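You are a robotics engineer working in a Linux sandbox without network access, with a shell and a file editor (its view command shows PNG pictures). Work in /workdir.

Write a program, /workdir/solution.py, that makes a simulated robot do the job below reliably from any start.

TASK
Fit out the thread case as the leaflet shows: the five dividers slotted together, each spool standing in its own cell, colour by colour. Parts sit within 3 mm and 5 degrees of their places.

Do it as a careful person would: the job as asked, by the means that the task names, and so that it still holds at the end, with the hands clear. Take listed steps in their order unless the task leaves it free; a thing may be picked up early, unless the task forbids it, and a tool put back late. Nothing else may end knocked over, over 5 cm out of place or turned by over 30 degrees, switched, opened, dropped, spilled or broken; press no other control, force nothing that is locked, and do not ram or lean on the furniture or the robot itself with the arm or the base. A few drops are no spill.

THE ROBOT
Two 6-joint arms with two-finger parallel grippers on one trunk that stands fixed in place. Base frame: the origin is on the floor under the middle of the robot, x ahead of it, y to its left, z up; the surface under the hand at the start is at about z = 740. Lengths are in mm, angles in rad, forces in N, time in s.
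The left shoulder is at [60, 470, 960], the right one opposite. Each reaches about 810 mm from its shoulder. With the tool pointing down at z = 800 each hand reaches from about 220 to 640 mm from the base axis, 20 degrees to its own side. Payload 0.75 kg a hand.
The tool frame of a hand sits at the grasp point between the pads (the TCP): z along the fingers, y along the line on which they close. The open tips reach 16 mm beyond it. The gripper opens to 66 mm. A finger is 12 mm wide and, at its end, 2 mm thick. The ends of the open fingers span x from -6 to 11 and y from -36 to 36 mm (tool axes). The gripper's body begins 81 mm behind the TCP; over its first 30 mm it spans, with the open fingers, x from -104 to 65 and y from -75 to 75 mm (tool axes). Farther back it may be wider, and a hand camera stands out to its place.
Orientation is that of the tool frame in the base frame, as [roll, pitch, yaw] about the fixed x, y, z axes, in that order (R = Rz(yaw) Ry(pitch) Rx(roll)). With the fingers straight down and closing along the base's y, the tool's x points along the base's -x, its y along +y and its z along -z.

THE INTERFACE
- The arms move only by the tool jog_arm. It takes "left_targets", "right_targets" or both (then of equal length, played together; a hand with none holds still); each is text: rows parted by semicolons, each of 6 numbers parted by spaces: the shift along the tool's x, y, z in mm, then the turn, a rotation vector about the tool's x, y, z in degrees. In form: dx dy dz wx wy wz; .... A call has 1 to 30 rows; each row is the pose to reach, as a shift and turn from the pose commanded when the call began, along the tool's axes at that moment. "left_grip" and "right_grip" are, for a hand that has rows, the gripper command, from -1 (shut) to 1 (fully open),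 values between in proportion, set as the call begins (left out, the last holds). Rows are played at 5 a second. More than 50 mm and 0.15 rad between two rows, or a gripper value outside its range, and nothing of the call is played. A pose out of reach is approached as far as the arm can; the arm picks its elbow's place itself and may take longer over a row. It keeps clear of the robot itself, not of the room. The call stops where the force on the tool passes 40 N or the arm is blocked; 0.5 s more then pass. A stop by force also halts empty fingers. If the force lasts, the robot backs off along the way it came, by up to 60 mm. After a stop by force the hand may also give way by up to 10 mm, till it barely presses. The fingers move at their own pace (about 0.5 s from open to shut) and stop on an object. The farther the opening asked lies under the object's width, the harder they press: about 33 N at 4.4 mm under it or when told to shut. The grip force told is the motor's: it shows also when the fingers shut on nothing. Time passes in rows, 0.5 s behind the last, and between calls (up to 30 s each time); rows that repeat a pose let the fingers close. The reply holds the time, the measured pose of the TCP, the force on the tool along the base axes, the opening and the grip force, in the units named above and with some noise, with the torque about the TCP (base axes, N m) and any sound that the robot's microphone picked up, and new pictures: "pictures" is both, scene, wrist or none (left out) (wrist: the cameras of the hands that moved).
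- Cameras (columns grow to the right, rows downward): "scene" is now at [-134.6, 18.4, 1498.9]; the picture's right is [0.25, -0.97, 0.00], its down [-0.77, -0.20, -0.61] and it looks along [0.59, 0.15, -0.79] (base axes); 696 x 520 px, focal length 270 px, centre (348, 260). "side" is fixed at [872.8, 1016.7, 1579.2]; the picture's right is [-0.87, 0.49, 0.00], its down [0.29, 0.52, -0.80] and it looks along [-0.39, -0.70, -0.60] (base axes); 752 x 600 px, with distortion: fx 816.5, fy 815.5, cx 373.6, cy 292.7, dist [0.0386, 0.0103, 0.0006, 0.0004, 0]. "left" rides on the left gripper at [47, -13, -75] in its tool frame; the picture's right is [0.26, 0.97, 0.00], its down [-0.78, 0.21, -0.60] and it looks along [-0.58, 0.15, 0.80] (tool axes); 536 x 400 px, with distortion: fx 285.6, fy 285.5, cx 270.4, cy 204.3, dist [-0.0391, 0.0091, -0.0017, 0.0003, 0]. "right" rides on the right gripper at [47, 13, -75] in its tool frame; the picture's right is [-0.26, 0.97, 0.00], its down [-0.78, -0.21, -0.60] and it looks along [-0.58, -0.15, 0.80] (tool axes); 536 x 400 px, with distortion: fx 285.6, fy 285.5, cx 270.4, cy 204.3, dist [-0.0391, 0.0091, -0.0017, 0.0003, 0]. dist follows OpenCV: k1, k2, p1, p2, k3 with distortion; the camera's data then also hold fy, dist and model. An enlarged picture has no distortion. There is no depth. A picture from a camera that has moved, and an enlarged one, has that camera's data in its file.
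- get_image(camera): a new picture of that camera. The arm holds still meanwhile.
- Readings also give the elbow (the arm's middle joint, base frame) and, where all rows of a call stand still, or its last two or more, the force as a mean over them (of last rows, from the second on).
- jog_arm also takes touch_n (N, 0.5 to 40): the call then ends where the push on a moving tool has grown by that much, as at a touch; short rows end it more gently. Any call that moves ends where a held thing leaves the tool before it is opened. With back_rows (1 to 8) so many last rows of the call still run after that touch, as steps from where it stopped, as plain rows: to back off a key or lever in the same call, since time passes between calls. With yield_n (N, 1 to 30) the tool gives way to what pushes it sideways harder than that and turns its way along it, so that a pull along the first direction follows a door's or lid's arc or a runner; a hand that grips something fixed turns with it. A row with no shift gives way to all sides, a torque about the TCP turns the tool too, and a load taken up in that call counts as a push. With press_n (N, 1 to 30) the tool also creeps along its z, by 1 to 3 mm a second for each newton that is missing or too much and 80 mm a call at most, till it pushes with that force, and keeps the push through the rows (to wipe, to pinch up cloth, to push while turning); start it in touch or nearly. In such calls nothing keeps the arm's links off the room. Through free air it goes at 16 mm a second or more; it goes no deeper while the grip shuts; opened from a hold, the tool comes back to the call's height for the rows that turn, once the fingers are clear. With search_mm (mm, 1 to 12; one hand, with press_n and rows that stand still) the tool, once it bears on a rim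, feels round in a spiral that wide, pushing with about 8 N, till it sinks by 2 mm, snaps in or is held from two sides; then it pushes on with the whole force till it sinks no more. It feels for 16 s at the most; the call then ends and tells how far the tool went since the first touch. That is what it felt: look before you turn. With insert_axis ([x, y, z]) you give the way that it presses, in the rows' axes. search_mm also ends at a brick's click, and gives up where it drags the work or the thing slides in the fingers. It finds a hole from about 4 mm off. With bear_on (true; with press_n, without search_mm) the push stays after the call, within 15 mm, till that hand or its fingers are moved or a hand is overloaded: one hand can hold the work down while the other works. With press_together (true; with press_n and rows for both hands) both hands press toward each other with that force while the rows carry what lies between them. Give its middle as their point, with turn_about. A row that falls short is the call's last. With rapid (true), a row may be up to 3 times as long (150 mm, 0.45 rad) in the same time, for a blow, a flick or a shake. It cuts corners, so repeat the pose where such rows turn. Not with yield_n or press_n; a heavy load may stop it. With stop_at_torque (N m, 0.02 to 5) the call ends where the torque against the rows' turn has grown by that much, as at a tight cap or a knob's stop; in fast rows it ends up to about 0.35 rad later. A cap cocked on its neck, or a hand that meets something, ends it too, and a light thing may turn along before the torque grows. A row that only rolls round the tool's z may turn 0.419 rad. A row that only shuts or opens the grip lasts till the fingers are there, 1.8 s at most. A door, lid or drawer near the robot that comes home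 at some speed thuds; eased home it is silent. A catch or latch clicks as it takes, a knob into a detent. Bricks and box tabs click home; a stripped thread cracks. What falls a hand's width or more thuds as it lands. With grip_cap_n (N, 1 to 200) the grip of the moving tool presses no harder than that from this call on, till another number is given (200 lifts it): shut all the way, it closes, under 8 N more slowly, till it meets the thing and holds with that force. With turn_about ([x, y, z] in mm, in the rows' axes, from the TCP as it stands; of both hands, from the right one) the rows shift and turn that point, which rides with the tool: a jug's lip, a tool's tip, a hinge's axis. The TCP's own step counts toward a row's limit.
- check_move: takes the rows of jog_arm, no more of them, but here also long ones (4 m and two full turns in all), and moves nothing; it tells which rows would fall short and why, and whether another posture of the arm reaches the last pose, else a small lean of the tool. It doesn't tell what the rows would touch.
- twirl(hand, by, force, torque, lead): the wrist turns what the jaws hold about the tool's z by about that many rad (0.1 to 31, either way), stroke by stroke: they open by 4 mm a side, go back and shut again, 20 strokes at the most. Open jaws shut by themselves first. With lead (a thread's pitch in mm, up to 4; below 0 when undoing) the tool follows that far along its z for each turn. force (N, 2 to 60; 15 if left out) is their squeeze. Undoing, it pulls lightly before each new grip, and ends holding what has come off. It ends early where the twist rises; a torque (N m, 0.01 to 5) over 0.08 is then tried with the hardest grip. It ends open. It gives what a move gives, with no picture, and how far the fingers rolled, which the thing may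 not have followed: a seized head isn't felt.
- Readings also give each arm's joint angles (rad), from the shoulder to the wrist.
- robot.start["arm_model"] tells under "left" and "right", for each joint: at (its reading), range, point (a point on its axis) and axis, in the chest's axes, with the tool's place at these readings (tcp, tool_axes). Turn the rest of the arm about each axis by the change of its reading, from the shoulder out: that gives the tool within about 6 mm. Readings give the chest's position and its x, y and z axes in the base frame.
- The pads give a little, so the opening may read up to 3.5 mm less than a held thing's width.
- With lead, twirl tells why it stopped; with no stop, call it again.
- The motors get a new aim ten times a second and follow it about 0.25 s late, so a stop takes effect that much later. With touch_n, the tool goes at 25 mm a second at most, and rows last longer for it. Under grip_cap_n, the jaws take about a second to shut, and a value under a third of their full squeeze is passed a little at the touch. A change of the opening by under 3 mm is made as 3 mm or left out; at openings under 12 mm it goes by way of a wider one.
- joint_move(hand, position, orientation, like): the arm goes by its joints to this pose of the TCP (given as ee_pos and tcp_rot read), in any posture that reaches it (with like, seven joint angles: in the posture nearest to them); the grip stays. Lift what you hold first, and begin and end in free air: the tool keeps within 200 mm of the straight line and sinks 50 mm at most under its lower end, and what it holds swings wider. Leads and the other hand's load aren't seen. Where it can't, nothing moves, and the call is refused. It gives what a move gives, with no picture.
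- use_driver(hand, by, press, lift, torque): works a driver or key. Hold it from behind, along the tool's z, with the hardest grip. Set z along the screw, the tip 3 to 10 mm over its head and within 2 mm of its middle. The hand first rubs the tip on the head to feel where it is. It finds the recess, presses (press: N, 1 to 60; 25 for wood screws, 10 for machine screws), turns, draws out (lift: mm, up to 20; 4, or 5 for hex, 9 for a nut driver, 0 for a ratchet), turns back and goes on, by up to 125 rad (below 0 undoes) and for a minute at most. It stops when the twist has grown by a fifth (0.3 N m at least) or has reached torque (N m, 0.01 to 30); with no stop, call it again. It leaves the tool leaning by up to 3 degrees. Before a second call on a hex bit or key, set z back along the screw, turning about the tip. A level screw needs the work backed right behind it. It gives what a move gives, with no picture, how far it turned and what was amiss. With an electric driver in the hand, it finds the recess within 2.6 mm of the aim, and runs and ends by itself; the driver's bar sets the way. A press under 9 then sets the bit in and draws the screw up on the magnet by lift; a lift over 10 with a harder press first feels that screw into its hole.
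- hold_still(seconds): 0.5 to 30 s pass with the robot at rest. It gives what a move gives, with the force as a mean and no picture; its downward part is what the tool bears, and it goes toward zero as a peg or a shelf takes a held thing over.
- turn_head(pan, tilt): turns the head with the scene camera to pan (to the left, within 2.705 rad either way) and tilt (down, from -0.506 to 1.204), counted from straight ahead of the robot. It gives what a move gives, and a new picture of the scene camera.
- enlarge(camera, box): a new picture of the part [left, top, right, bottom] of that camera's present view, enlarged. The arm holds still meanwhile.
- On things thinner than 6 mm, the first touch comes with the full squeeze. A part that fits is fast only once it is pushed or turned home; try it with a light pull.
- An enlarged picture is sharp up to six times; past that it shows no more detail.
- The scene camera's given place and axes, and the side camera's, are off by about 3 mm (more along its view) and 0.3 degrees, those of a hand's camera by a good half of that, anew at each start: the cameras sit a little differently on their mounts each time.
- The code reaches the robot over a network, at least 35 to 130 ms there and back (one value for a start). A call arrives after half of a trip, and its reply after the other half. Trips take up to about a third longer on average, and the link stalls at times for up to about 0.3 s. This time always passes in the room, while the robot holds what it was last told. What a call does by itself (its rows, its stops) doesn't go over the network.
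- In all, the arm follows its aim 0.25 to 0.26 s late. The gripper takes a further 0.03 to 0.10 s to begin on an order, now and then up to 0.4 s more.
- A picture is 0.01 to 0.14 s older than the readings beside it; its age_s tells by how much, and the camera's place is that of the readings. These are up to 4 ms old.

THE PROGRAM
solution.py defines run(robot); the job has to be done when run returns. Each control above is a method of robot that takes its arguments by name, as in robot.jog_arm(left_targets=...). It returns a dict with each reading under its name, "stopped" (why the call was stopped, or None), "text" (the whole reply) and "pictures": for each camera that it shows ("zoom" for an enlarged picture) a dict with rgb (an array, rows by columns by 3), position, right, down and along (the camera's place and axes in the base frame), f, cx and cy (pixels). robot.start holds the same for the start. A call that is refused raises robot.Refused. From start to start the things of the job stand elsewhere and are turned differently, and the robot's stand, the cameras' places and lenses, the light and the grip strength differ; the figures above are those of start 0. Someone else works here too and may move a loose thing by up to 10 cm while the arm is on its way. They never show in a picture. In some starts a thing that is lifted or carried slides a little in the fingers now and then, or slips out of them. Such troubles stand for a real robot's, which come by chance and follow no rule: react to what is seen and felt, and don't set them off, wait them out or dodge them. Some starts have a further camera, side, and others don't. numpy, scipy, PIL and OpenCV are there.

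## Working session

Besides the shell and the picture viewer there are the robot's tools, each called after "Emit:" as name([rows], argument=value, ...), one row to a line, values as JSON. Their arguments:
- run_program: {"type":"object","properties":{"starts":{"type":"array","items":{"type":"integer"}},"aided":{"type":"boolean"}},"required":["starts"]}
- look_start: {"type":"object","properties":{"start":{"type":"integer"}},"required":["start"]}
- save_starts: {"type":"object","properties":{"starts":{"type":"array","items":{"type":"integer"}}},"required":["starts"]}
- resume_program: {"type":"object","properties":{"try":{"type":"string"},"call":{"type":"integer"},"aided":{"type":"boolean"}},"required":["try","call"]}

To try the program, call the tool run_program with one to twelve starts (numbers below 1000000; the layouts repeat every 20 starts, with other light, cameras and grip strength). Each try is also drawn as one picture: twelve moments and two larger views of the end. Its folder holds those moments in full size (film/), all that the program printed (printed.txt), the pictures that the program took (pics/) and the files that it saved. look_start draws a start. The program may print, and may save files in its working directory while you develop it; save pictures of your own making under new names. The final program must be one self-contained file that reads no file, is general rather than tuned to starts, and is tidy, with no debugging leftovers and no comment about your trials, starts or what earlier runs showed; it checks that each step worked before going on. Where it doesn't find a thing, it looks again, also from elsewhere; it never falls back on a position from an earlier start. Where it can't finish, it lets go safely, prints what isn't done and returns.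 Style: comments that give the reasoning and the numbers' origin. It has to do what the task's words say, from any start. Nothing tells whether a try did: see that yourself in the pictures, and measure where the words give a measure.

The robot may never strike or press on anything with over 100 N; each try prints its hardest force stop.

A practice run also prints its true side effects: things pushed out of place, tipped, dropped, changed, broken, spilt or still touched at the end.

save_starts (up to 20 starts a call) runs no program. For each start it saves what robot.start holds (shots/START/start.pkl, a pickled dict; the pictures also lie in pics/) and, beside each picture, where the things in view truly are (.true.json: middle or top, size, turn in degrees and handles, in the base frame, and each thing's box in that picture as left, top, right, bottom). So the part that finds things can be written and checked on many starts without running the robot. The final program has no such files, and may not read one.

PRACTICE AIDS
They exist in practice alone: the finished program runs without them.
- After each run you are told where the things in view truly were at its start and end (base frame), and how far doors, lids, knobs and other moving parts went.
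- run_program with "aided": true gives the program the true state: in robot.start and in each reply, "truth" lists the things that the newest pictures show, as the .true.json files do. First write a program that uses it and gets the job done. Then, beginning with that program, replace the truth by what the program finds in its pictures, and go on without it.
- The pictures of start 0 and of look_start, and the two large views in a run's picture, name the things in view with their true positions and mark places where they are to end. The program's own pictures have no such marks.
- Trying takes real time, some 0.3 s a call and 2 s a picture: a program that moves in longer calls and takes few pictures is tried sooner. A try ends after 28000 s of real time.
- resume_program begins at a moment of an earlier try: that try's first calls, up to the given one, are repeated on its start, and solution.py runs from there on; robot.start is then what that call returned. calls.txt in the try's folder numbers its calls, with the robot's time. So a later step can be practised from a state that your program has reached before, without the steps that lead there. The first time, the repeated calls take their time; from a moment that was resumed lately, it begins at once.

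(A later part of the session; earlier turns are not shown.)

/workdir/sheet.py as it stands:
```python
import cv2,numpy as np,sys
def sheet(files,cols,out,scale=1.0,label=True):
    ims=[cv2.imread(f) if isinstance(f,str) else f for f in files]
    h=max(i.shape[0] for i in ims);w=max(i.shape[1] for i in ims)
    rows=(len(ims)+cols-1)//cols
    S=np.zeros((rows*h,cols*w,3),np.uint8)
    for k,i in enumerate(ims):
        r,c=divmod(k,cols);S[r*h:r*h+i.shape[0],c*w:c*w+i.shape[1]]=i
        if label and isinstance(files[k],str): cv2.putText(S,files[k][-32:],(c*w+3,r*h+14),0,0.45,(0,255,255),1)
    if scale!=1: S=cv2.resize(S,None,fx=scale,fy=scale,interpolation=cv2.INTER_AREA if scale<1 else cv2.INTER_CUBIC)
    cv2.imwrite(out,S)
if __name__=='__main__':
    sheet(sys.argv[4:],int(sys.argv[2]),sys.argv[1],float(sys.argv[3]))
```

View /workdir/v/a.png

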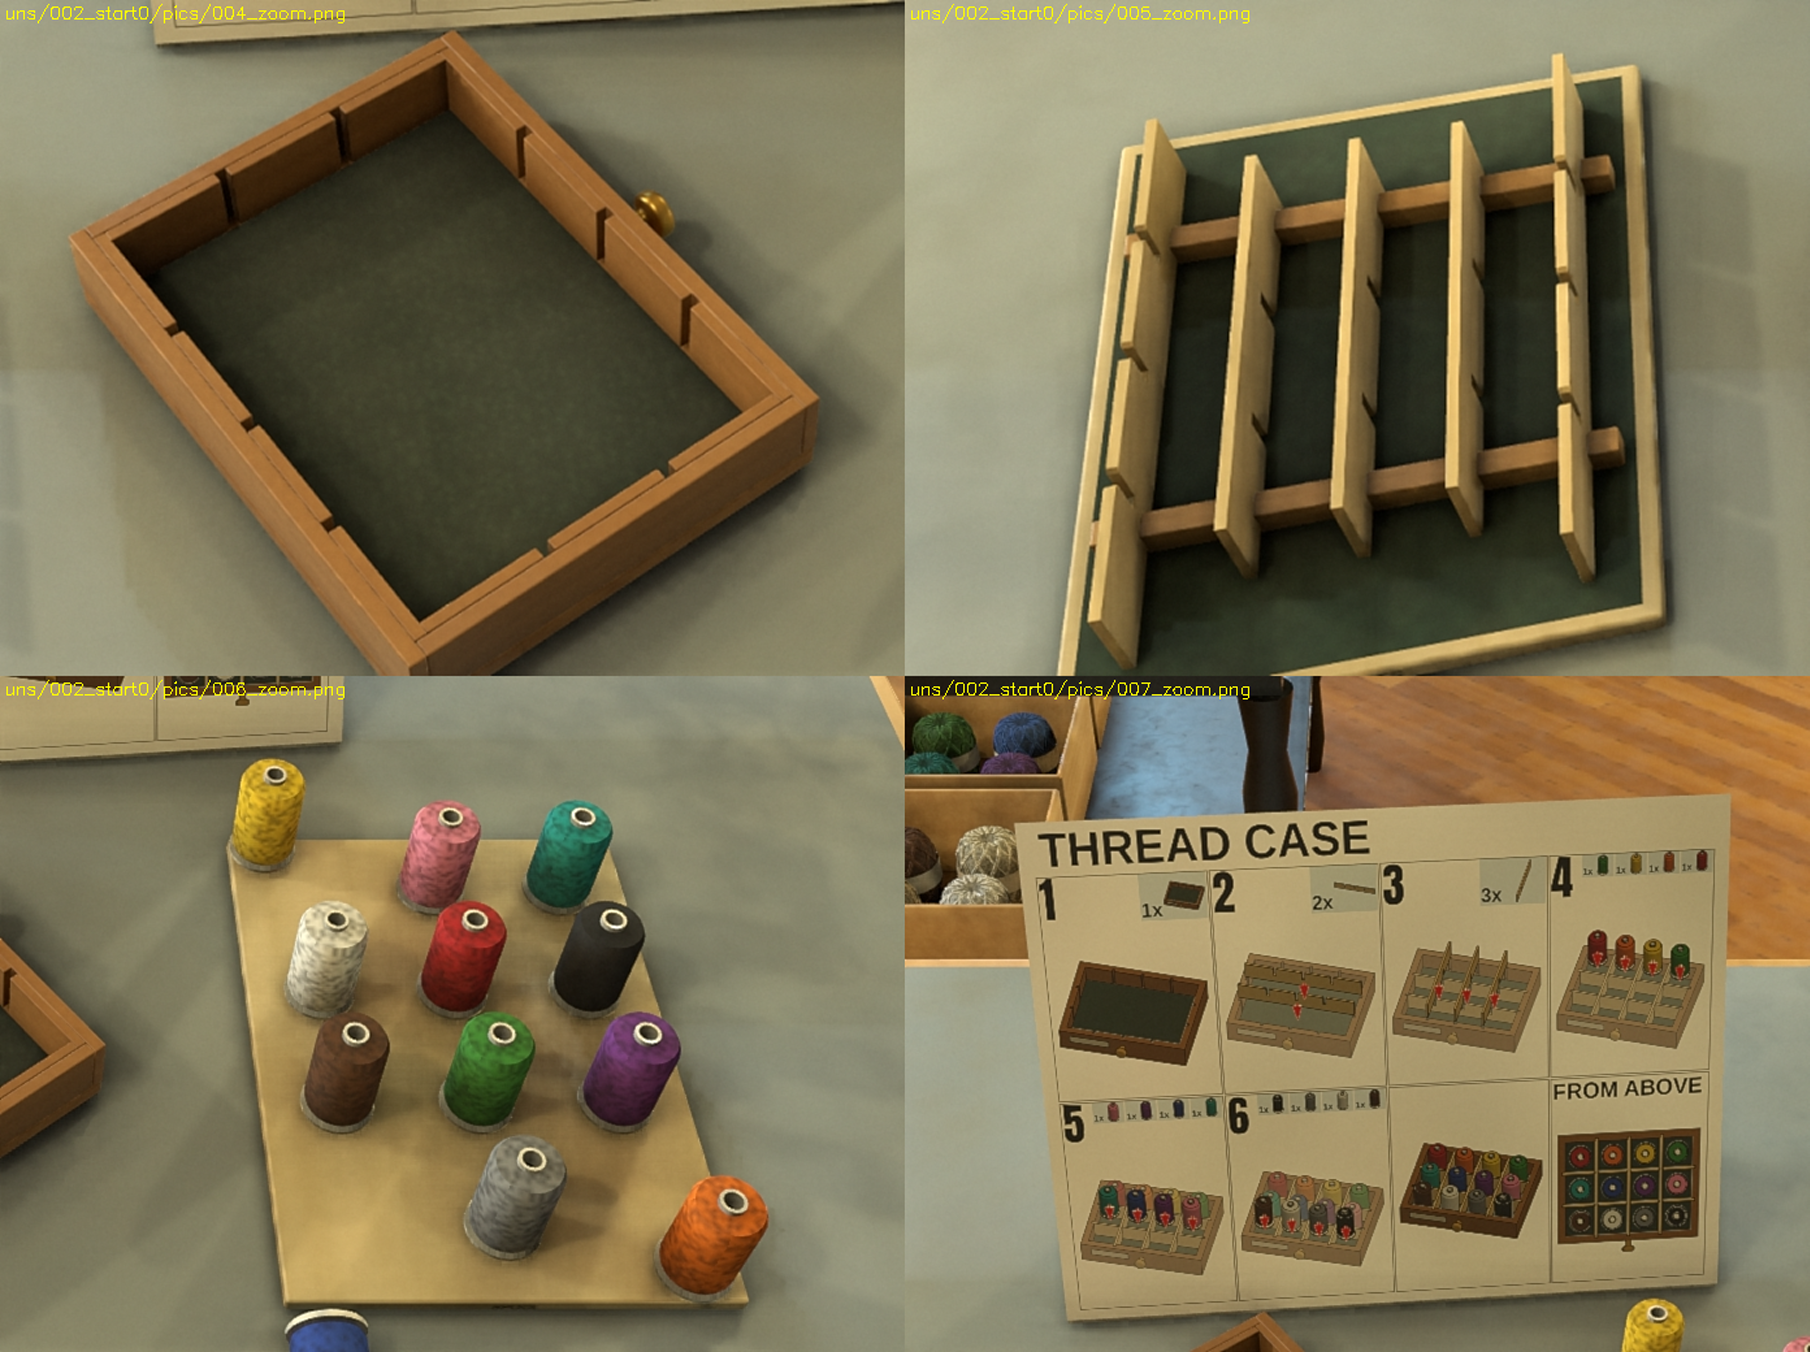

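View /workdir/v/b.png

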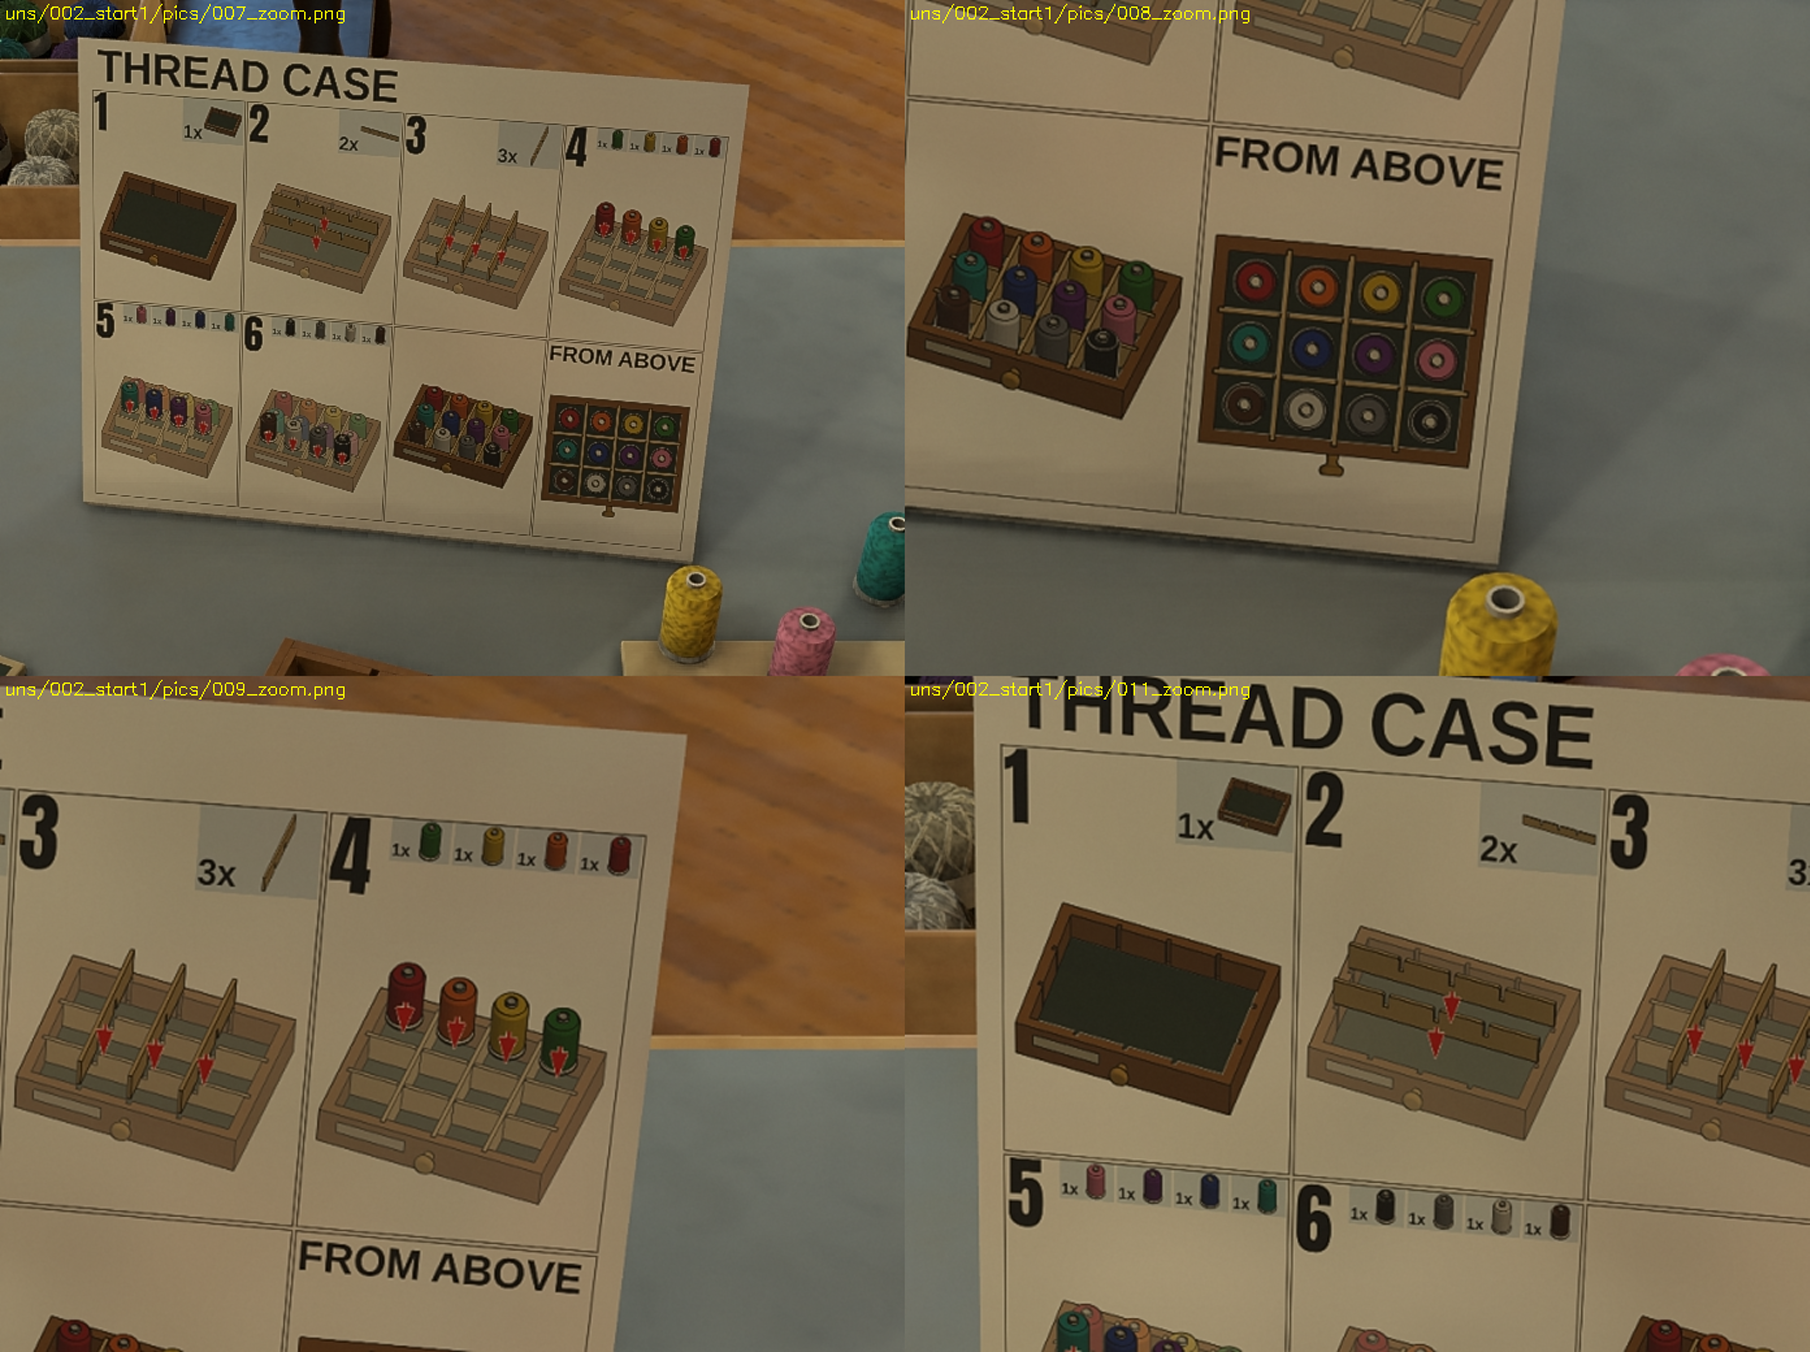

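```bash
cd /workdir; df -h . | tail -1; mkdir -p dev
cat > dev/basic.py <<'E'
import numpy as np, pickle, time
from scipy.spatial.transform import Rotation as Rot
class Rec:
    def __init__(s,robot):
        s._r=robot; s.start=robot.start; s.Refused=robot.Refused; s._f=open('log.pkl','wb'); s.n=0
        s._dump('start',{},robot.start,0)
    def _dump(s,name,kw,r,dt):
        d={k:v for k,v in r.items() if k!='pictures'}
        d['pictures']={c:{k:v for k,v in p.items() if k!='rgb'} for c,p in r.get('pictures',{}).items()}
        pickle.dump((s.n,name,kw,d,dt),s._f); s._f.flush()
    def note(s,**kw):
        pickle.dump((s.n,'note',kw,{},0),s._f); s._f.flush()
    def __getattr__(s,name):
        def f(**kw):
            t=time.time()
            try: r=getattr(s._r,name)(**kw)
            except s.Refused as e:
                s.n+=1; s._dump(name,kw,{'refused':str(e)},time.time()-t); raise
            s.n+=1; s._dump(name,kw,r,time.time()-t); s.last=r; return r
        return f
def load(run):
    out=[]
    with open(f'/workdir/runs/{run}/log.pkl','rb') as f:
        while True:
            try: out.append(pickle.load(f))
            except EOFError: break
    return out
def T(R=np.eye(3),p=(0,0,0)):
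    M=np.eye(4); M[:3,:3]=R; M[:3,3]=p; return M
def rv(v): return Rot.from_rotvec(v).as_matrix()
def Rz(d): return rv([0,0,np.radians(d)])
def Ry(d): return rv([0,np.radians(d),0])
def Rx(d): return rv([np.radians(d),0,0])
DOWN=np.diag([-1.,1,-1])
def meas(r,h): return T(Rot.from_euler('xyz',r[h+'_tcp_rot']).as_matrix(),r[h+'_ee_pos'])
inv=np.linalg.inv
class Arm:
    def __init__(s,robot,h): s.r=robot; s.h=h; s.cmd=meas(robot.start,h); s.last=robot.start
    def jm(s,P):
        s.last=s.r.joint_move(hand=s.h,position=[float(x) for x in P[:3,3]],orientation=[float(x) for x in Rot.from_matrix(P[:3,:3]).as_euler('xyz')]); s.cmd=P.copy(); return s.last
    def rows(s,Ps,grip=None,**kw):
        I=inv(s.cmd); rows=[]
        for P in Ps:
            D=I@P; rows.append(' '.join('%.3f'%x for x in np.r_[D[:3,3],Rot.from_matrix(D[:3,:3]).as_rotvec(degrees=True)]))
        kw[s.h+'_targets']='; '.join(rows)
        if grip is not None: kw[s.h+'_grip']=float(np.clip(grip/33-1,-1,1))
        s.last=s.r.jog_arm(**kw); s.cmd=Ps[-1].copy(); return s.last
    def go(s,P,step=30,hold=0,**kw):
        d=P[:3,3]-s.cmd[:3,3]; w=Rot.from_matrix(P[:3,:3]@s.cmd[:3,:3].T).as_rotvec()
        n=int(max(1,np.ceil(np.linalg.norm(d)/step),np.ceil(np.linalg.norm(w)/0.14)))
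        Ps=[T(rv(w*k/n)@s.cmd[:3,:3],s.cmd[:3,3]+d*k/n) for k in range(1,n+1)]+[P]*hold
        return s.rows(Ps,**kw)
    @property
    def m(s): return meas(s.last,s.h)
def thing(r,name): return [t for t in r['truth'] if name in t['name']]
def case_T(r):
    t=thing(r,'case')[0]; R=Rz(t['yaw']); return T(R,np.array(t['centre'])+R@[0,9,-21])
E
cat > solution.py <<'E'
import sys; sys.path.insert(0,'/workdir/dev')
from basic import *
def run(robot):
    r=Rec(robot); L=Arm(r,'left'); R=Arm(r,'right')
    C=case_T(r.start); c=C[:3,3]
    R.jm(T(DOWN,[250,-600,1050]))
    P=T(DOWN,[c[0]-60,c[1],930]); L.jm(P); r.get_image(camera='left')
    P=T(DOWN@Ry(25),[c[0]-0,c[1],900]); L.go(P,pictures='wrist')
    r.enlarge(camera='left',box=[134,0,402,200])
    P=T(DOWN,[c[0]-40,c[1],850]); L.go(P,pictures='wrist')
    r.hold_still(seconds=2); r.get_image(camera='left')
    for ax in range(3):
        for d in [1,2,3,4,5,6,5,4,3,2,1,0,-1,-2,-3,-4,-5,-6,-4,-2,0]:
            Q=P.copy(); Q[ax,3]+=d; r.note(cmd=Q); L.rows([Q],pictures='wrist' if d%3==0 else 'none')
    for ax in range(3):
        for d in [.5,1,1.5,2,3,2.5,2,1.5,1,.5,0,-1,-2,-3,-2,-1,0]:
            Q=P.copy(); Q[:3,:3]=rv(np.eye(3)[ax]*np.radians(d))@P[:3,:3]; r.note(cmd=Q); L.rows([Q],pictures='wrist' if d%3==0 else 'none')
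    for g in (50,40,30,20,10,0):
        L.rows([P],grip=g,pictures='wrist')
E
```

```text
/dev/vda        252G  1.5G   80G   2% /
```

Emit:
run_program(starts=[0], aided=true)

```text
start 0: the program ran to its end; ended at 103 s after 128 calls; force stops 0; side effects: none; picture: runs/003_start0/film.png
truly, at the start (base frame, mm): thread case middle [420.0, 64.0, 761.0], turned 37.0 degrees; long divider middle [400.0, 438.0, 763.0], turned 13.0 degrees; long divider middle [432.0, 298.0, 763.0], turned 13.0 degrees; short divider middle [408.0, 403.0, 763.0], turned 13.0 degrees; short divider middle [416.0, 368.0, 763.0], turned 13.0 degrees; short divider middle [424.0, 333.0, 763.0], turned 13.0 degrees; cotton spool middle [434.0, -250.0, 778.0], turned -90.0 degrees; cotton spool middle [277.0, -333.0, 778.0], turned 31.0 degrees; cotton spool middle [532.0, -163.0, 778.0], turned -9.0 degrees; cotton spool middle [366.0, -250.0, 778.0], turned -90.0 degrees; cotton spool middle [502.0, -318.0, 778.0], turned -90.0 degrees; cotton spool middle [213.0, -159.0, 757.0], turned 89.0 degrees; cotton spool middle [366.0, -318.0, 778.0], turned -90.0 degrees; cotton spool middle [502.0, -250.0, 778.0], turned -90.0 degrees; cotton spool middle [366.0, -182.0, 778.0], turned -90.0 degrees; cotton spool middle [434.0, -182.0, 778.0], turned -90.0 degrees
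truly, at the end (base frame, mm): thread case middle [420.0, 64.0, 761.0], turned 37.0 degrees; long divider middle [400.0, 438.0, 763.0], turned 13.0 degrees; long divider middle [432.0, 298.0, 763.0], turned 13.0 degrees; short divider middle [408.0, 403.0, 763.0], turned 13.0 degrees; short divider middle [416.0, 368.0, 763.0], turned 13.0 degrees; short divider middle [424.0, 333.0, 763.0], turned 13.0 degrees; cotton spool middle [434.0, -250.0, 778.0], turned -90.0 degrees; cotton spool middle [277.0, -333.0, 778.0], turned 31.0 degrees; cotton spool middle [532.0, -163.0, 778.0], turned -9.0 degrees; cotton spool middle [366.0, -250.0, 778.0], turned -90.0 degrees; cotton spool middle [502.0, -318.0, 778.0], turned -90.0 degrees; cotton spool middle [213.0, -159.0, 757.0], turned 89.0 degrees; cotton spool middle [366.0, -318.0, 778.0], turned -90.0 degrees; cotton spool middle [502.0, -250.0, 778.0], turned -90.0 degrees; cotton spool middle [366.0, -182.0, 778.0], turned -90.0 degrees; cotton spool middle [434.0, -182.0, 778.0], turned -90.0 degrees
```

```bash
cd /workdir; cat > dev/show.py <<'E'
import sys; sys.path.insert(0,'/workdir/dev')
from basic import *
np.set_printoptions(precision=2,suppress=True,linewidth=200)
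L=load(sys.argv[1]); h=sys.argv[2]; cmd=None; P0=None
for n,name,kw,r,dt in L:
    if name=='note': cmd=kw.get('cmd'); continue
    if h+'_ee_pos' not in r: print(n,name,round(dt,1)); continue
    M=meas(r,h); s=f"{n} {name[:4]} {dt:.1f} t={r['t']} "
    if cmd is not None:
        if P0 is None: P0=cmd.copy()
        f=lambda A: np.r_[A[:3,3]-P0[:3,3],Rot.from_matrix(A[:3,:3]@P0[:3,:3].T).as_rotvec(degrees=True)]
        s+=' '.join('%.1f'%x for x in f(cmd))+' | '+' '.join('%.1f'%x for x in f(M))
    else: s+=str(M[:3,3])
    print(s,'F',*r[h+'_wrist_force'],r['stopped'] or '')
E
ls runs; python3 dev/show.py $(ls runs | tail -1) left
```

```text
002_start0
002_start1
003_start0
0 star 0.0 t=0.0 [ 342.7   83.7 1017.7] F -0.5 0.1 1.1 
1 join 1.3 t=2.3 [ 342.6   83.5 1017.7] F 0.6 -0.1 0.4 
2 join 0.6 t=3.3 [352.3  71.2 926.3] F 0.1 -0.2 0.5 
3 get_image 0.5
4 jog_ 1.2 t=4.9 [412.9  72.8 890.8] F -2.2 2.7 0.2 
5 enlarge 0.4
6 jog_ 1.2 t=6.4 [371.3  73.  831.5] F 2.2 -2.8 0.4 
7 hold 1.2 t=8.9 [371.1  74.5 831.5] F 1.6 -2.4 -0.3 
8 get_image 0.5
9 jog_ 0.4 t=9.8 0.0 0.0 0.0 0.0 0.0 0.0 | -4.5 3.4 -18.5 1.6 1.4 -0.2 F 1.7 -2.2 -1.3 
10 jog_ 0.4 t=10.5 1.0 0.0 0.0 0.0 0.0 0.0 | -4.8 3.8 -18.3 1.7 1.5 -0.2 F -0.3 1.1 -0.2 
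11 jog_ 0.9 t=11.3 2.0 0.0 0.0 0.0 0.0 0.0 | -4.5 3.9 -18.0 1.7 1.5 -0.1 F -1.0 0.2 -0.7 
12 jog_ 0.4 t=12.1 3.0 0.0 0.0 0.0 0.0 0.0 | -3.9 4.8 -17.8 1.7 1.5 -0.1 F -2.1 1.2 -0.7 
13 jog_ 0.6 t=12.8 4.0 0.0 0.0 0.0 0.0 0.0 | -3.4 4.8 -17.4 1.7 1.5 -0.1 F 0.2 0.3 -0.5 
14 jog_ 0.8 t=13.6 5.0 0.0 0.0 0.0 0.0 0.0 | -1.5 4.0 -15.2 1.5 1.3 -0.1 F -1.3 1.7 -1.5 
15 jog_ 0.4 t=14.4 4.0 0.0 0.0 0.0 0.0 0.0 | -1.4 4.0 -15.1 1.4 1.3 -0.1 F -0.7 0.1 -0.7 
16 jog_ 0.4 t=15.1 3.0 0.0 0.0 0.0 0.0 0.0 | -1.0 3.5 -15.0 1.3 1.2 -0.1 F 0.9 -1.2 -1.2 
17 jog_ 0.9 t=15.9 2.0 0.0 0.0 0.0 0.0 0.0 | -1.0 3.5 -15.0 1.3 1.2 -0.1 F 1.2 -1.9 -0.5 
18 jog_ 0.4 t=16.7 1.0 0.0 0.0 0.0 0.0 0.0 | -1.1 3.6 -14.9 1.3 1.2 -0.1 F 1.9 -1.2 0.2 
19 jog_ 0.4 t=17.4 0.0 0.0 0.0 0.0 0.0 0.0 | -1.2 3.6 -15.3 1.3 1.2 -0.1 F 1.7 -2.1 -0.6 
20 jog_ 1.0 t=18.2 -1.0 0.0 0.0 0.0 0.0 0.0 | -2.0 4.4 -16.9 1.4 1.3 -0.1 F 2.2 -2.6 -0.4 
21 jog_ 0.4 t=19.0 -2.0 0.0 0.0 0.0 0.0 0.0 | -3.5 5.2 -18.3 1.6 1.4 -0.1 F 2.3 -3.1 -1.0 
22 jog_ 0.4 t=19.8 -3.0 0.0 0.0 0.0 0.0 0.0 | -4.7 5.1 -18.9 1.6 1.5 -0.2 F 2.3 -2.9 -0.9 
23 jog_ 0.9 t=20.5 -4.0 0.0 0.0 0.0 0.0 0.0 | -5.8 5.8 -18.7 1.7 1.5 -0.2 F 2.7 -2.1 -0.5 
24 jog_ 0.4 t=21.3 -5.0 0.0 0.0 0.0 0.0 0.0 | -6.9 5.9 -19.3 1.7 1.5 -0.2 F 2.5 -2.4 -0.4 
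25 jog_ 0.4 t=22.1 -6.0 0.0 0.0 0.0 0.0 0.0 | -7.1 6.0 -19.0 1.6 1.5 -0.2 F 2.2 -2.6 -0.9 
26 jog_ 0.8 t=22.8 -7.0 0.0 0.0 0.0 0.0 0.0 | -8.2 6.0 -18.8 1.6 1.4 -0.2 F 2.2 -2.6 -0.5 
27 jog_ 0.5 t=23.6 -5.0 0.0 0.0 0.0 0.0 0.0 | -8.5 6.4 -18.7 1.7 1.5 -0.2 F 0.7 0.3 -1.4 
28 jog_ 0.4 t=24.4 -3.0 0.0 0.0 0.0 0.0 0.0 | -8.5 6.1 -18.0 1.7 1.5 -0.2 F -0.5 0.6 -0.6 
29 jog_ 0.9 t=25.1 -1.0 0.0 0.0 0.0 0.0 0.0 | -7.3 4.9 -15.7 1.6 1.4 -0.2 F -1.1 1.0 -0.1 
30 jog_ 0.4 t=25.9 -1.0 1.0 0.0 0.0 0.0 0.0 | -6.9 4.4 -15.2 1.5 1.3 -0.2 F -0.3 0.1 -1.2 
31 jog_ 0.4 t=26.6 -1.0 2.0 0.0 0.0 0.0 0.0 | -6.1 4.0 -15.1 1.3 1.2 -0.1 F 0.8 -2.1 -0.3 
32 jog_ 1.0 t=27.4 -1.0 3.0 0.0 0.0 0.0 0.0 | -5.4 4.6 -15.2 1.3 1.2 -0.1 F 2.1 -3.4 -0.8 
33 jog_ 0.4 t=28.2 -1.0 4.0 0.0 0.0 0.0 0.0 | -5.8 5.1 -15.7 1.4 1.3 -0.1 F 2.3 -1.9 -0.2 
34 jog_ 0.6 t=29.0 -1.0 5.0 0.0 0.0 0.0 0.0 | -5.5 7.0 -17.4 1.5 1.4 -0.1 F 1.8 -2.7 -1.0 
35 jog_ 0.9 t=29.7 -1.0 6.0 0.0 0.0 0.0 0.0 | -5.5 7.1 -17.3 1.5 1.4 -0.1 F 1.4 -1.6 -0.9 
36 jog_ 0.4 t=30.5 -1.0 5.0 0.0 0.0 0.0 0.0 | -5.5 7.1 -17.3 1.5 1.4 -0.1 F 2.0 -3.0 -0.1 
37 jog_ 0.4 t=31.2 -1.0 4.0 0.0 0.0 0.0 0.0 | -5.5 7.2 -17.2 1.5 1.4 -0.1 F 1.9 -1.1 -0.3 
38 jog_ 0.9 t=32.0 -1.0 3.0 0.0 0.0 0.0 0.0 | -5.5 7.2 -17.1 1.5 1.4 -0.1 F 0.0 -0.6 -0.6 
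39 jog_ 0.4 t=32.8 -1.0 2.0 0.0 0.0 0.0 0.0 | -5.7 7.5 -17.0 1.6 1.4 -0.1 F 0.3 -0.1 -0.2 
40 jog_ 0.4 t=33.5 -1.0 1.0 0.0 0.0 0.0 0.0 | -5.9 7.7 -16.4 1.6 1.5 -0.1 F -0.6 0.5 -0.8 
41 jog_ 1.0 t=34.3 -1.0 0.0 0.0 0.0 0.0 0.0 | -4.8 6.6 -15.0 1.5 1.3 -0.1 F -1.5 1.0 0.1 
42 jog_ 0.5 t=35.1 -1.0 -1.0 0.0 0.0 0.0 0.0 | -4.2 5.5 -13.2 1.3 1.2 -0.1 F -1.3 2.0 -0.6 
43 jog_ 0.5 t=35.9 -1.0 -2.0 0.0 0.0 0.0 0.0 | -4.1 5.3 -13.1 1.3 1.2 -0.1 F -1.1 1.6 0.0 
44 jog_ 0.9 t=36.7 -1.0 -3.0 0.0 0.0 0.0 0.0 | -3.3 3.5 -10.9 1.1 1.0 -0.2 F -1.1 1.6 0.8 
45 jog_ 0.4 t=37.4 -1.0 -4.0 0.0 0.0 0.0 0.0 | -3.3 2.2 -9.3 1.0 0.9 -0.2 F -1.8 1.4 0.5 
46 jog_ 0.4 t=38.2 -1.0 -5.0 0.0 0.0 0.0 0.0 | -2.4 1.1 -8.4 0.9 0.9 -0.2 F -2.5 2.5 -0.4 
47 jog_ 0.9 t=39.0 -1.0 -6.0 0.0 0.0 0.0 0.0 | -2.9 0.4 -8.7 0.9 0.9 -0.2 F -1.4 2.9 0.5 
48 jog_ 0.4 t=39.7 -1.0 -4.0 0.0 0.0 0.0 0.0 | -2.9 0.0 -8.9 0.9 0.9 -0.2 F -0.5 0.5 0.4 
49 jog_ 0.4 t=40.5 -1.0 -2.0 0.0 0.0 0.0 0.0 | -2.8 -0.1 -9.9 0.8 0.8 -0.2 F 1.2 -1.2 0.3 
50 jog_ 0.9 t=41.3 -1.0 0.0 0.0 0.0 0.0 0.0 | -4.2 1.6 -11.8 1.1 1.0 -0.2 F 1.4 -1.5 -1.0 
51 jog_ 0.4 t=42.0 -1.0 0.0 1.0 0.0 0.0 0.0 | -4.2 1.7 -11.9 1.1 1.0 -0.2 F 0.2 -0.6 -0.2 
52 jog_ 0.4 t=42.8 -1.0 0.0 2.0 0.0 0.0 0.0 | -4.3 1.9 -11.9 1.1 1.0 -0.2 F 0.6 -1.8 -0.4 
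53 jog_ 0.9 t=43.6 -1.0 0.0 3.0 0.0 0.0 0.0 | -4.2 2.1 -12.2 1.2 1.1 -0.1 F 0.6 -0.7 -0.4 
54 jog_ 0.4 t=44.4 -1.0 0.0 4.0 0.0 0.0 0.0 | -4.4 2.3 -12.2 1.2 1.1 -0.1 F 1.8 -2.5 -0.4 
55 jog_ 0.6 t=45.2 -1.0 0.0 5.0 0.0 0.0 0.0 | -5.0 2.8 -11.9 1.4 1.3 -0.1 F 0.4 -1.6 -1.0 
56 jog_ 0.8 t=45.9 -1.0 0.0 6.0 0.0 0.0 0.0 | -5.0 2.8 -11.8 1.4 1.3 -0.1 F 0.2 -0.4 -0.6 
57 jog_ 0.5 t=46.7 -1.0 0.0 5.0 0.0 0.0 0.0 | -4.9 2.8 -11.7 1.4 1.3 -0.1 F 0.6 -0.5 -0.6 
58 jog_ 0.4 t=47.5 -1.0 0.0 4.0 0.0 0.0 0.0 | -4.9 2.9 -11.6 1.4 1.3 -0.1 F 0.3 -0.3 -0.6 
59 jog_ 1.0 t=48.3 -1.0 0.0 3.0 0.0 0.0 0.0 | -4.8 2.8 -11.6 1.4 1.3 -0.1 F 0.1 0.4 -0.9 
60 jog_ 0.5 t=49.0 -1.0 0.0 2.0 0.0 0.0 0.0 | -4.5 2.4 -11.5 1.3 1.2 -0.1 F 1.6 -1.0 -0.5 
61 jog_ 0.4 t=49.8 -1.0 0.0 1.0 0.0 0.0 0.0 | -4.3 2.2 -11.7 1.2 1.1 -0.1 F 1.1 -0.9 -0.2 
62 jog_ 1.1 t=50.6 -1.0 0.0 0.0 0.0 0.0 0.0 | -4.0 2.0 -12.2 1.0 1.0 -0.1 F 1.4 -0.7 0.1 
63 jog_ 0.5 t=51.4 -1.0 0.0 -1.0 0.0 0.0 0.0 | -4.0 2.0 -12.4 1.0 0.9 -0.1 F 0.9 -1.1 0.0 
64 jog_ 0.4 t=52.1 -1.0 0.0 -2.0 0.0 0.0 0.0 | -4.0 2.1 -12.4 1.0 0.9 -0.1 F 0.5 -0.8 0.5 
65 jog_ 0.9 t=52.9 -1.0 0.0 -3.0 0.0 0.0 0.0 | -3.7 1.8 -12.5 0.9 0.9 -0.1 F 0.9 -0.9 -0.5 
66 jog_ 0.4 t=53.7 -1.0 0.0 -4.0 0.0 0.0 0.0 | -3.6 1.7 -12.6 0.8 0.8 -0.1 F 0.5 -0.3 -0.5 
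67 jog_ 0.4 t=54.4 -1.0 0.0 -5.0 0.0 0.0 0.0 | -3.2 1.3 -12.8 0.8 0.7 -0.1 F -0.9 0.2 0.4 
68 jog_ 0.8 t=55.2 -1.0 0.0 -6.0 0.0 0.0 0.0 | -3.4 1.6 -13.8 0.7 0.7 -0.1 F 1.1 -1.2 0.2 
69 jog_ 0.5 t=56.0 -1.0 0.0 -4.0 0.0 0.0 0.0 | -3.7 2.3 -14.0 0.8 0.8 -0.1 F 0.1 -0.9 0.7 
70 jog_ 0.4 t=56.7 -1.0 0.0 -2.0 0.0 0.0 0.0 | -4.0 2.8 -14.0 1.0 0.9 -0.1 F 0.4 -0.6 -0.4 
71 jog_ 0.9 t=57.5 -1.0 0.0 0.0 0.0 0.0 0.0 | -4.5 3.2 -13.7 1.1 1.0 -0.1 F 0.6 -1.3 -0.1 
72 jog_ 0.4 t=58.2 -1.0 0.0 0.0 0.5 0.0 0.0 | -4.5 5.2 -13.6 1.7 1.0 -0.3 F -0.9 0.7 -0.7 
73 jog_ 0.4 t=59.0 -1.0 0.0 0.0 1.0 0.0 0.0 | -3.6 6.6 -12.3 2.2 0.9 0.2 F -1.9 2.5 0.1 
74 jog_ 0.4 t=59.8 -1.0 0.0 0.0 1.5 0.0 0.0 | -3.4 6.0 -9.1 2.5 1.0 0.2 F -1.5 2.1 -0.1 
75 jog_ 0.5 t=60.7 -1.0 0.0 0.0 2.0 0.0 0.0 | -3.2 5.9 -9.0 2.8 0.8 0.3 F -1.3 2.0 -0.1 
76 jog_ 1.1 t=61.6 -1.0 0.0 0.0 3.0 0.0 0.0 | -3.0 6.0 -8.5 3.9 0.9 -0.0 F -0.7 1.8 -0.3 
77 jog_ 0.4 t=62.4 -1.0 0.0 0.0 2.5 0.0 0.0 | -3.0 5.2 -8.5 3.9 1.0 0.1 F -0.7 1.3 0.3 
78 jog_ 0.4 t=63.1 -1.0 0.0 0.0 2.0 0.0 0.0 | -2.4 2.6 -9.5 3.1 0.8 0.2 F 0.7 -1.7 -0.4 
79 jog_ 0.4 t=63.9 -1.0 0.0 0.0 1.5 0.0 0.0 | -2.4 2.8 -11.5 3.0 0.7 0.2 F 1.1 -1.6 0.4 
80 jog_ 0.4 t=64.7 -1.0 0.0 0.0 1.0 0.0 0.0 | -4.7 1.5 -13.7 2.4 1.1 0.2 F 1.7 -2.2 0.4 
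81 jog_ 0.4 t=65.4 -1.0 0.0 0.0 0.5 0.0 0.0 | -5.9 2.2 -16.4 2.3 1.4 0.2 F 3.0 -2.9 -1.5 
82 jog_ 0.8 t=66.2 -1.0 0.0 0.0 0.0 0.0 0.0 | -6.3 2.7 -19.1 1.9 1.1 0.1 F 2.1 -3.1 -0.6 
83 jog_ 0.4 t=67.0 -1.0 0.0 0.0 -1.0 0.0 0.0 | -5.2 2.7 -18.8 0.9 1.2 0.1 F 2.1 -3.3 -1.0 
84 jog_ 0.4 t=67.7 -1.0 0.0 0.0 -2.0 0.0 0.0 | -6.4 2.8 -18.8 0.0 1.3 0.1 F 2.5 -2.7 -1.0 
85 jog_ 0.8 t=68.5 -1.0 0.0 0.0 -3.0 0.0 0.0 | -5.3 2.4 -18.5 -1.0 1.4 -0.0 F 1.5 -2.0 -0.7 
86 jog_ 0.4 t=69.2 -1.0 0.0 0.0 -2.0 0.0 0.0 | -6.3 5.8 -17.6 -0.2 1.6 -0.2 F -0.2 0.6 0.1 
87 jog_ 0.4 t=70.0 -1.0 0.0 0.0 -1.0 0.0 0.0 | -3.6 6.5 -14.3 0.4 1.2 -0.1 F -1.0 1.8 0.4 
88 jog_ 0.7 t=70.8 -1.0 0.0 0.0 0.0 0.0 0.0 | -3.9 6.4 -11.4 0.9 1.0 -0.1 F -1.4 1.3 -0.3 
89 jog_ 0.4 t=71.6 -1.0 0.0 0.0 0.0 0.5 0.0 | -3.4 6.0 -9.1 1.1 1.2 -0.1 F -2.3 2.2 -0.6 
90 jog_ 0.5 t=72.3 -1.0 0.0 0.0 0.0 1.0 0.0 | -3.9 4.4 -9.1 1.2 1.7 -0.0 F -1.1 1.9 1.6 
91 jog_ 0.4 t=73.1 -1.0 0.0 0.0 0.0 1.5 0.0 | -5.2 3.5 -8.8 0.9 2.1 0.1 F -2.1 1.1 -0.3 
92 jog_ 0.4 t=73.9 -1.0 0.0 0.0 0.0 2.0 0.0 | -6.9 3.7 -8.8 1.0 2.6 0.1 F -2.9 1.7 0.6 
93 jog_ 0.7 t=74.6 -1.0 0.0 0.0 0.0 3.0 0.0 | -5.5 3.4 -8.4 1.1 3.7 -0.0 F -2.7 2.3 -0.1 
94 jog_ 0.4 t=75.4 -1.0 0.0 0.0 0.0 2.5 0.0 | -3.8 2.4 -9.6 0.7 3.2 -0.1 F 1.3 -1.0 0.4 
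95 jog_ 0.4 t=76.2 -1.0 0.0 0.0 0.0 2.0 0.0 | -2.6 3.0 -9.6 0.9 2.8 -0.2 F 1.9 -2.1 0.4 
96 jog_ 0.4 t=76.9 -1.0 0.0 0.0 0.0 1.5 0.0 | -2.6 3.1 -9.7 0.9 2.8 -0.2 F 1.4 -1.9 -0.1 
97 jog_ 0.5 t=77.7 -1.0 0.0 0.0 0.0 1.0 0.0 | -2.2 5.6 -15.0 1.2 2.2 -0.2 F 1.5 -2.3 -1.0 
98 jog_ 0.4 t=78.5 -1.0 0.0 0.0 0.0 0.5 0.0 | -2.0 5.2 -15.0 1.5 1.6 -0.2 F 1.1 -1.8 0.7 
99 jog_ 0.7 t=79.2 -1.0 0.0 0.0 0.0 0.0 0.0 | -2.4 5.0 -17.1 1.4 1.4 -0.2 F 1.5 -3.2 -0.3 
100 jog_ 0.4 t=80.0 -1.0 0.0 0.0 0.0 -1.0 0.0 | -2.3 4.7 -19.0 1.6 0.5 -0.2 F 2.8 -2.3 0.2 
101 jog_ 0.4 t=80.8 -1.0 0.0 0.0 0.0 -2.0 0.0 | -2.2 4.9 -18.9 1.9 -0.5 -0.3 F 1.6 -3.5 -1.0 
102 jog_ 0.8 t=81.5 -1.0 0.0 0.0 0.0 -3.0 0.0 | -1.8 5.4 -18.9 1.7 -1.6 -0.2 F 1.8 -2.4 -0.8 
103 jog_ 0.4 t=82.3 -1.0 0.0 0.0 0.0 -2.0 0.0 | -5.1 5.4 -18.8 1.7 -0.8 0.0 F -0.2 -0.2 -0.8 
104 jog_ 0.5 t=83.0 -1.0 0.0 0.0 0.0 -1.0 0.0 | -7.2 4.9 -17.0 1.6 0.2 -0.0 F 0.0 1.3 -0.3 
105 jog_ 0.8 t=83.8 -1.0 0.0 0.0 0.0 0.0 0.0 | -6.3 3.3 -10.8 1.4 0.8 -0.0 F -1.8 2.0 0.2 
106 jog_ 0.4 t=84.6 -1.0 0.0 0.0 0.0 0.0 0.5 | -6.0 3.4 -10.7 1.3 0.9 0.1 F -1.3 1.8 -0.3 
107 jog_ 0.4 t=85.3 -1.0 0.0 0.0 0.0 0.0 1.0 | -6.0 3.0 -10.7 1.2 0.9 0.5 F -0.9 0.5 0.4 
108 jog_ 0.3 t=86.1 -1.0 0.0 0.0 0.0 0.0 1.5 | -6.2 2.8 -10.7 1.2 1.0 1.0 F -1.1 1.5 0.5 
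109 jog_ 0.4 t=86.9 -1.0 0.0 0.0 0.0 0.0 2.0 | -6.3 2.6 -10.5 1.1 1.0 1.4 F 0.0 1.1 0.5 
110 jog_ 0.8 t=87.6 -1.0 0.0 0.0 0.0 0.0 3.0 | -4.5 1.8 -10.6 0.9 0.6 2.6 F 0.2 0.1 0.3 
111 jog_ 0.4 t=88.4 -1.0 0.0 0.0 0.0 0.0 2.5 | -5.7 3.1 -10.6 1.2 0.9 2.7 F -1.1 1.0 -0.3 
112 jog_ 0.4 t=89.2 -1.0 0.0 0.0 0.0 0.0 2.0 | -5.5 2.4 -10.8 1.0 0.9 2.1 F -0.1 -0.5 0.3 
113 jog_ 0.4 t=90.0 -1.0 0.0 0.0 0.0 0.0 1.5 | -6.2 3.6 -10.6 1.3 1.1 1.7 F -2.5 2.7 0.3 
114 jog_ 0.4 t=90.7 -1.0 0.0 0.0 0.0 0.0 1.0 | -6.1 3.2 -10.5 1.2 1.1 1.3 F -0.3 0.5 0.0 
115 jog_ 0.4 t=91.5 -1.0 0.0 0.0 0.0 0.0 0.5 | -5.1 2.8 -10.6 1.1 0.8 0.8 F 0.0 -1.1 -0.3 
116 jog_ 0.9 t=92.2 -1.0 0.0 0.0 0.0 0.0 0.0 | -5.4 2.5 -10.7 1.0 0.9 0.1 F 0.1 -0.5 0.2 
117 jog_ 0.4 t=93.0 -1.0 0.0 0.0 0.0 0.0 -1.0 | -6.2 3.5 -10.2 1.3 1.2 -0.7 F -1.0 1.6 0.1 
118 jog_ 0.5 t=93.8 -1.0 0.0 0.0 0.0 0.0 -2.0 | -4.5 2.5 -10.5 1.0 0.8 -1.8 F 0.5 -0.1 0.9 
119 jog_ 0.8 t=94.5 -1.0 0.0 0.0 0.0 0.0 -3.0 | -5.6 3.2 -10.3 1.2 1.1 -2.8 F -2.9 2.1 0.6 
120 jog_ 0.4 t=95.3 -1.0 0.0 0.0 0.0 0.0 -2.0 | -5.6 2.8 -10.3 1.1 1.1 -2.5 F -1.3 1.3 0.8 
121 jog_ 0.4 t=96.2 -1.0 0.0 0.0 0.0 0.0 -1.0 | -4.4 2.3 -10.1 1.0 0.7 -1.3 F -0.1 0.8 -0.1 
122 jog_ 0.8 t=96.9 -1.0 0.0 0.0 0.0 0.0 0.0 | -4.6 2.1 -10.1 0.9 0.8 -0.5 F 0.2 1.1 0.0 
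123 jog_ 0.9 t=97.9 -1.0 0.0 0.0 0.0 0.0 0.0 | -5.3 3.3 -10.0 1.3 1.1 -0.3 F -0.8 1.5 0.0 
124 jog_ 0.9 t=98.9 -1.0 0.0 0.0 0.0 0.0 0.0 | -5.3 2.9 -10.0 1.2 1.1 -0.2 F -1.2 1.6 0.3 
125 jog_ 0.8 t=99.9 -1.0 0.0 0.0 0.0 0.0 0.0 | -4.3 2.8 -9.9 1.1 0.8 -0.1 F 0.0 0.8 -0.3 
126 jog_ 0.8 t=100.8 -1.0 0.0 0.0 0.0 0.0 0.0 | -4.4 2.5 -9.9 1.0 0.8 -0.1 F -0.5 -1.0 0.6 
127 jog_ 0.8 t=101.6 -1.0 0.0 0.0 0.0 0.0 0.0 | -4.9 3.2 -10.2 1.2 1.0 -0.1 F -1.8 1.9 0.4 
128 jog_ 0.8 t=102.6 -1.0 0.0 0.0 0.0 0.0 0.0 | -4.6 2.6 -10.3 1.0 1.0 -0.1 F 0.6 -0.5 0.6 
```

```bash
cd /workdir; cat >> dev/basic.py <<'E'
class Kin:
    def __init__(s,start,h):
        m=start['arm_model'][h]; J=[0,1,3,4,5,6]
        s.at=np.array(m['at'])[J]; s.pt=np.array(m['point'])[J]+[0,0,960]; a=np.array(m['axis'])[J]; s.ax=a/np.linalg.norm(a,axis=1)[:,None]
        s.rng=np.array(m['range'])[J]
        u,_,v=np.linalg.svd(np.array(m['tool_axes']).T); s.M=T(u@v,np.array(m['tcp'])+[0,0,960])
    def fk(s,q,jac=False):
        A=np.eye(4); ax=[];pt=[]
        for j in range(6):
            ax.append(A[:3,:3]@s.ax[j]); pt.append(A[:3,:3]@s.pt[j]+A[:3,3])
            R=rv(s.ax[j]*(q[j]-s.at[j])); A=A@T(R,s.pt[j]-R@s.pt[j])
        A=A@s.M
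        if not jac: return A
        ax=np.array(ax); return A,np.vstack([np.cross(ax,A[:3,3]-np.array(pt)).T,ax.T])
    def ik(s,P,q):
        q=np.array(q,float)
        for i in range(30):
            A,J=s.fk(q,True); e=np.r_[P[:3,3]-A[:3,3],Rot.from_matrix(P[:3,:3]@A[:3,:3].T).as_rotvec()]
            d=np.linalg.solve(J,e); q+=d*min(1,.4/max(1e-9,abs(d).max()))
            if abs(d).max()<1e-7: break
        return q
def joints(r,h): return np.array(r[h+'_joint angles'])[[0,1,3,4,5,6]]
E
cat > dev/plot.py <<'E'
import numpy as np, cv2
COL=[(200,0,0),(0,0,220),(0,150,0),(0,140,220),(150,0,150),(0,0,0)]
def plot(panels,out,w=1500,h=170,cols=1):
    ims=[]
    for title,series in panels:
        im=np.full((h,w,3),255,np.uint8)
        S=[(np.arange(len(s)),np.asarray(s)) if not isinstance(s,tuple) else (np.asarray(s[0]),np.asarray(s[1])) for s in series]
        x0=min(np.nanmin(s[0]) for s in S);x1=max(np.nanmax(s[0]) for s in S);y0=min(np.nanmin(s[1]) for s in S);y1=max(np.nanmax(s[1]) for s in S)+1e-9
        fx=lambda x:int(50+(x-x0)/(x1-x0+1e-9)*(w-60)); fy=lambda y:int(h-15-(y-y0)/(y1-y0)*(h-25))
        def ticks(a,b,n):
            st=10**np.floor(np.log10((b-a)/n+1e-12)); st*=[k for k in (1,2,5,10) if (b-a)/(st*k)<=n+1e-6][0]; return np.arange(np.ceil(a/st),np.floor(b/st)+1)*st
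        for y in ticks(y0,y1,7): cv2.line(im,(50,fy(y)),(w,fy(y)),(220,220,220)); cv2.putText(im,'%.4g'%y,(0,fy(y)+4),0,.38,(0,0,0))
        for x in ticks(x0,x1,w//60): cv2.line(im,(fx(x),0),(fx(x),h-15),(220,220,220)); cv2.putText(im,'%.4g'%x,(fx(x)-8,h-3),0,.38,(0,0,0))
        for k,(x,y) in enumerate(S):
            P=[(fx(a),fy(b)) for a,b in zip(x,y) if np.isfinite(b)]
            if not (isinstance(series[k],tuple) and len(series[k])>2): cv2.polylines(im,[np.array(P)],False,COL[k%6],1,cv2.LINE_AA)
            for p in P: cv2.circle(im,p,2,COL[k%6],-1)
        cv2.putText(im,title,(55,12),0,.45,(0,0,0)); ims.append(im)
    while len(ims)%cols: ims.append(np.full((h,w,3),255,np.uint8))
    cv2.imwrite(out,np.vstack([np.hstack(ims[i:i+cols]) for i in range(0,len(ims),cols)]))
E
cat > dev/jplot.py <<'E'
import sys; sys.path.insert(0,'/workdir/dev')
from basic import *; from plot import plot
L=load(sys.argv[1]); h=sys.argv[2]; K=Kin(L[0][3],h); cmd=None; QC=[];QM=[];QJ=[]
for n,name,kw,r,dt in L:
    if name=='note': cmd=kw.get('cmd',cmd); continue
    if cmd is None or h+'_ee_pos' not in r: continue
    q=joints(r,h); QJ.append(q); QM.append(K.ik(meas(r,h),q)); QC.append(K.ik(cmd,q))
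QC,QM,QJ=[np.array(a)*1000 for a in (QC,QM,QJ)]
plot([(f'j{j} mrad',[QC[:,j]-QC[0,j],QM[:,j]-QC[0,j],(np.arange(len(QJ)),QJ[:,j]-QC[0,j],0)]) for j in range(6)],'v/p.png')
E
python3 dev/jplot.py 003_start0 left; python3 sheet.py v/a.png 3 1.1 runs/003_start0/pics/{003_left,004_left,005_zoom,008_left,125_left,128_left}.png
```

```text
[ WARN:0@0.025] global loadsave.cpp:275 findDecoder imread_('runs/003_start0/pics/008_left.png'): can't open/read file: check file path/integrity
[ WARN:0@0.031] global loadsave.cpp:275 findDecoder imread_('runs/003_start0/pics/128_left.png'): can't open/read file: check file path/integrity
Traceback (most recent call last):
  File "/workdir/sheet.py", line 13, in <module>
    sheet(sys.argv[4:],int(sys.argv[2]),sys.argv[1],float(sys.argv[3]))
    ~~~~~^^^^^^^^^^^^^^^^^^^^^^^^^^^^^^^^^^^^^^^^^^^^^^^^^^^^^^^^^^^^^^
  File "/workdir/sheet.py", line 4, in sheet
    h=max(i.shape[0] for i in ims);w=max(i.shape[1] for i in ims)
  File "/workdir/sheet.py", line 4, in <genexpr>
    h=max(i.shape[0] for i in ims);w=max(i.shape[1] for i in ims)
          ^^^^^^^
AttributeError: 'NoneType' object has no attribute 'shape'
```

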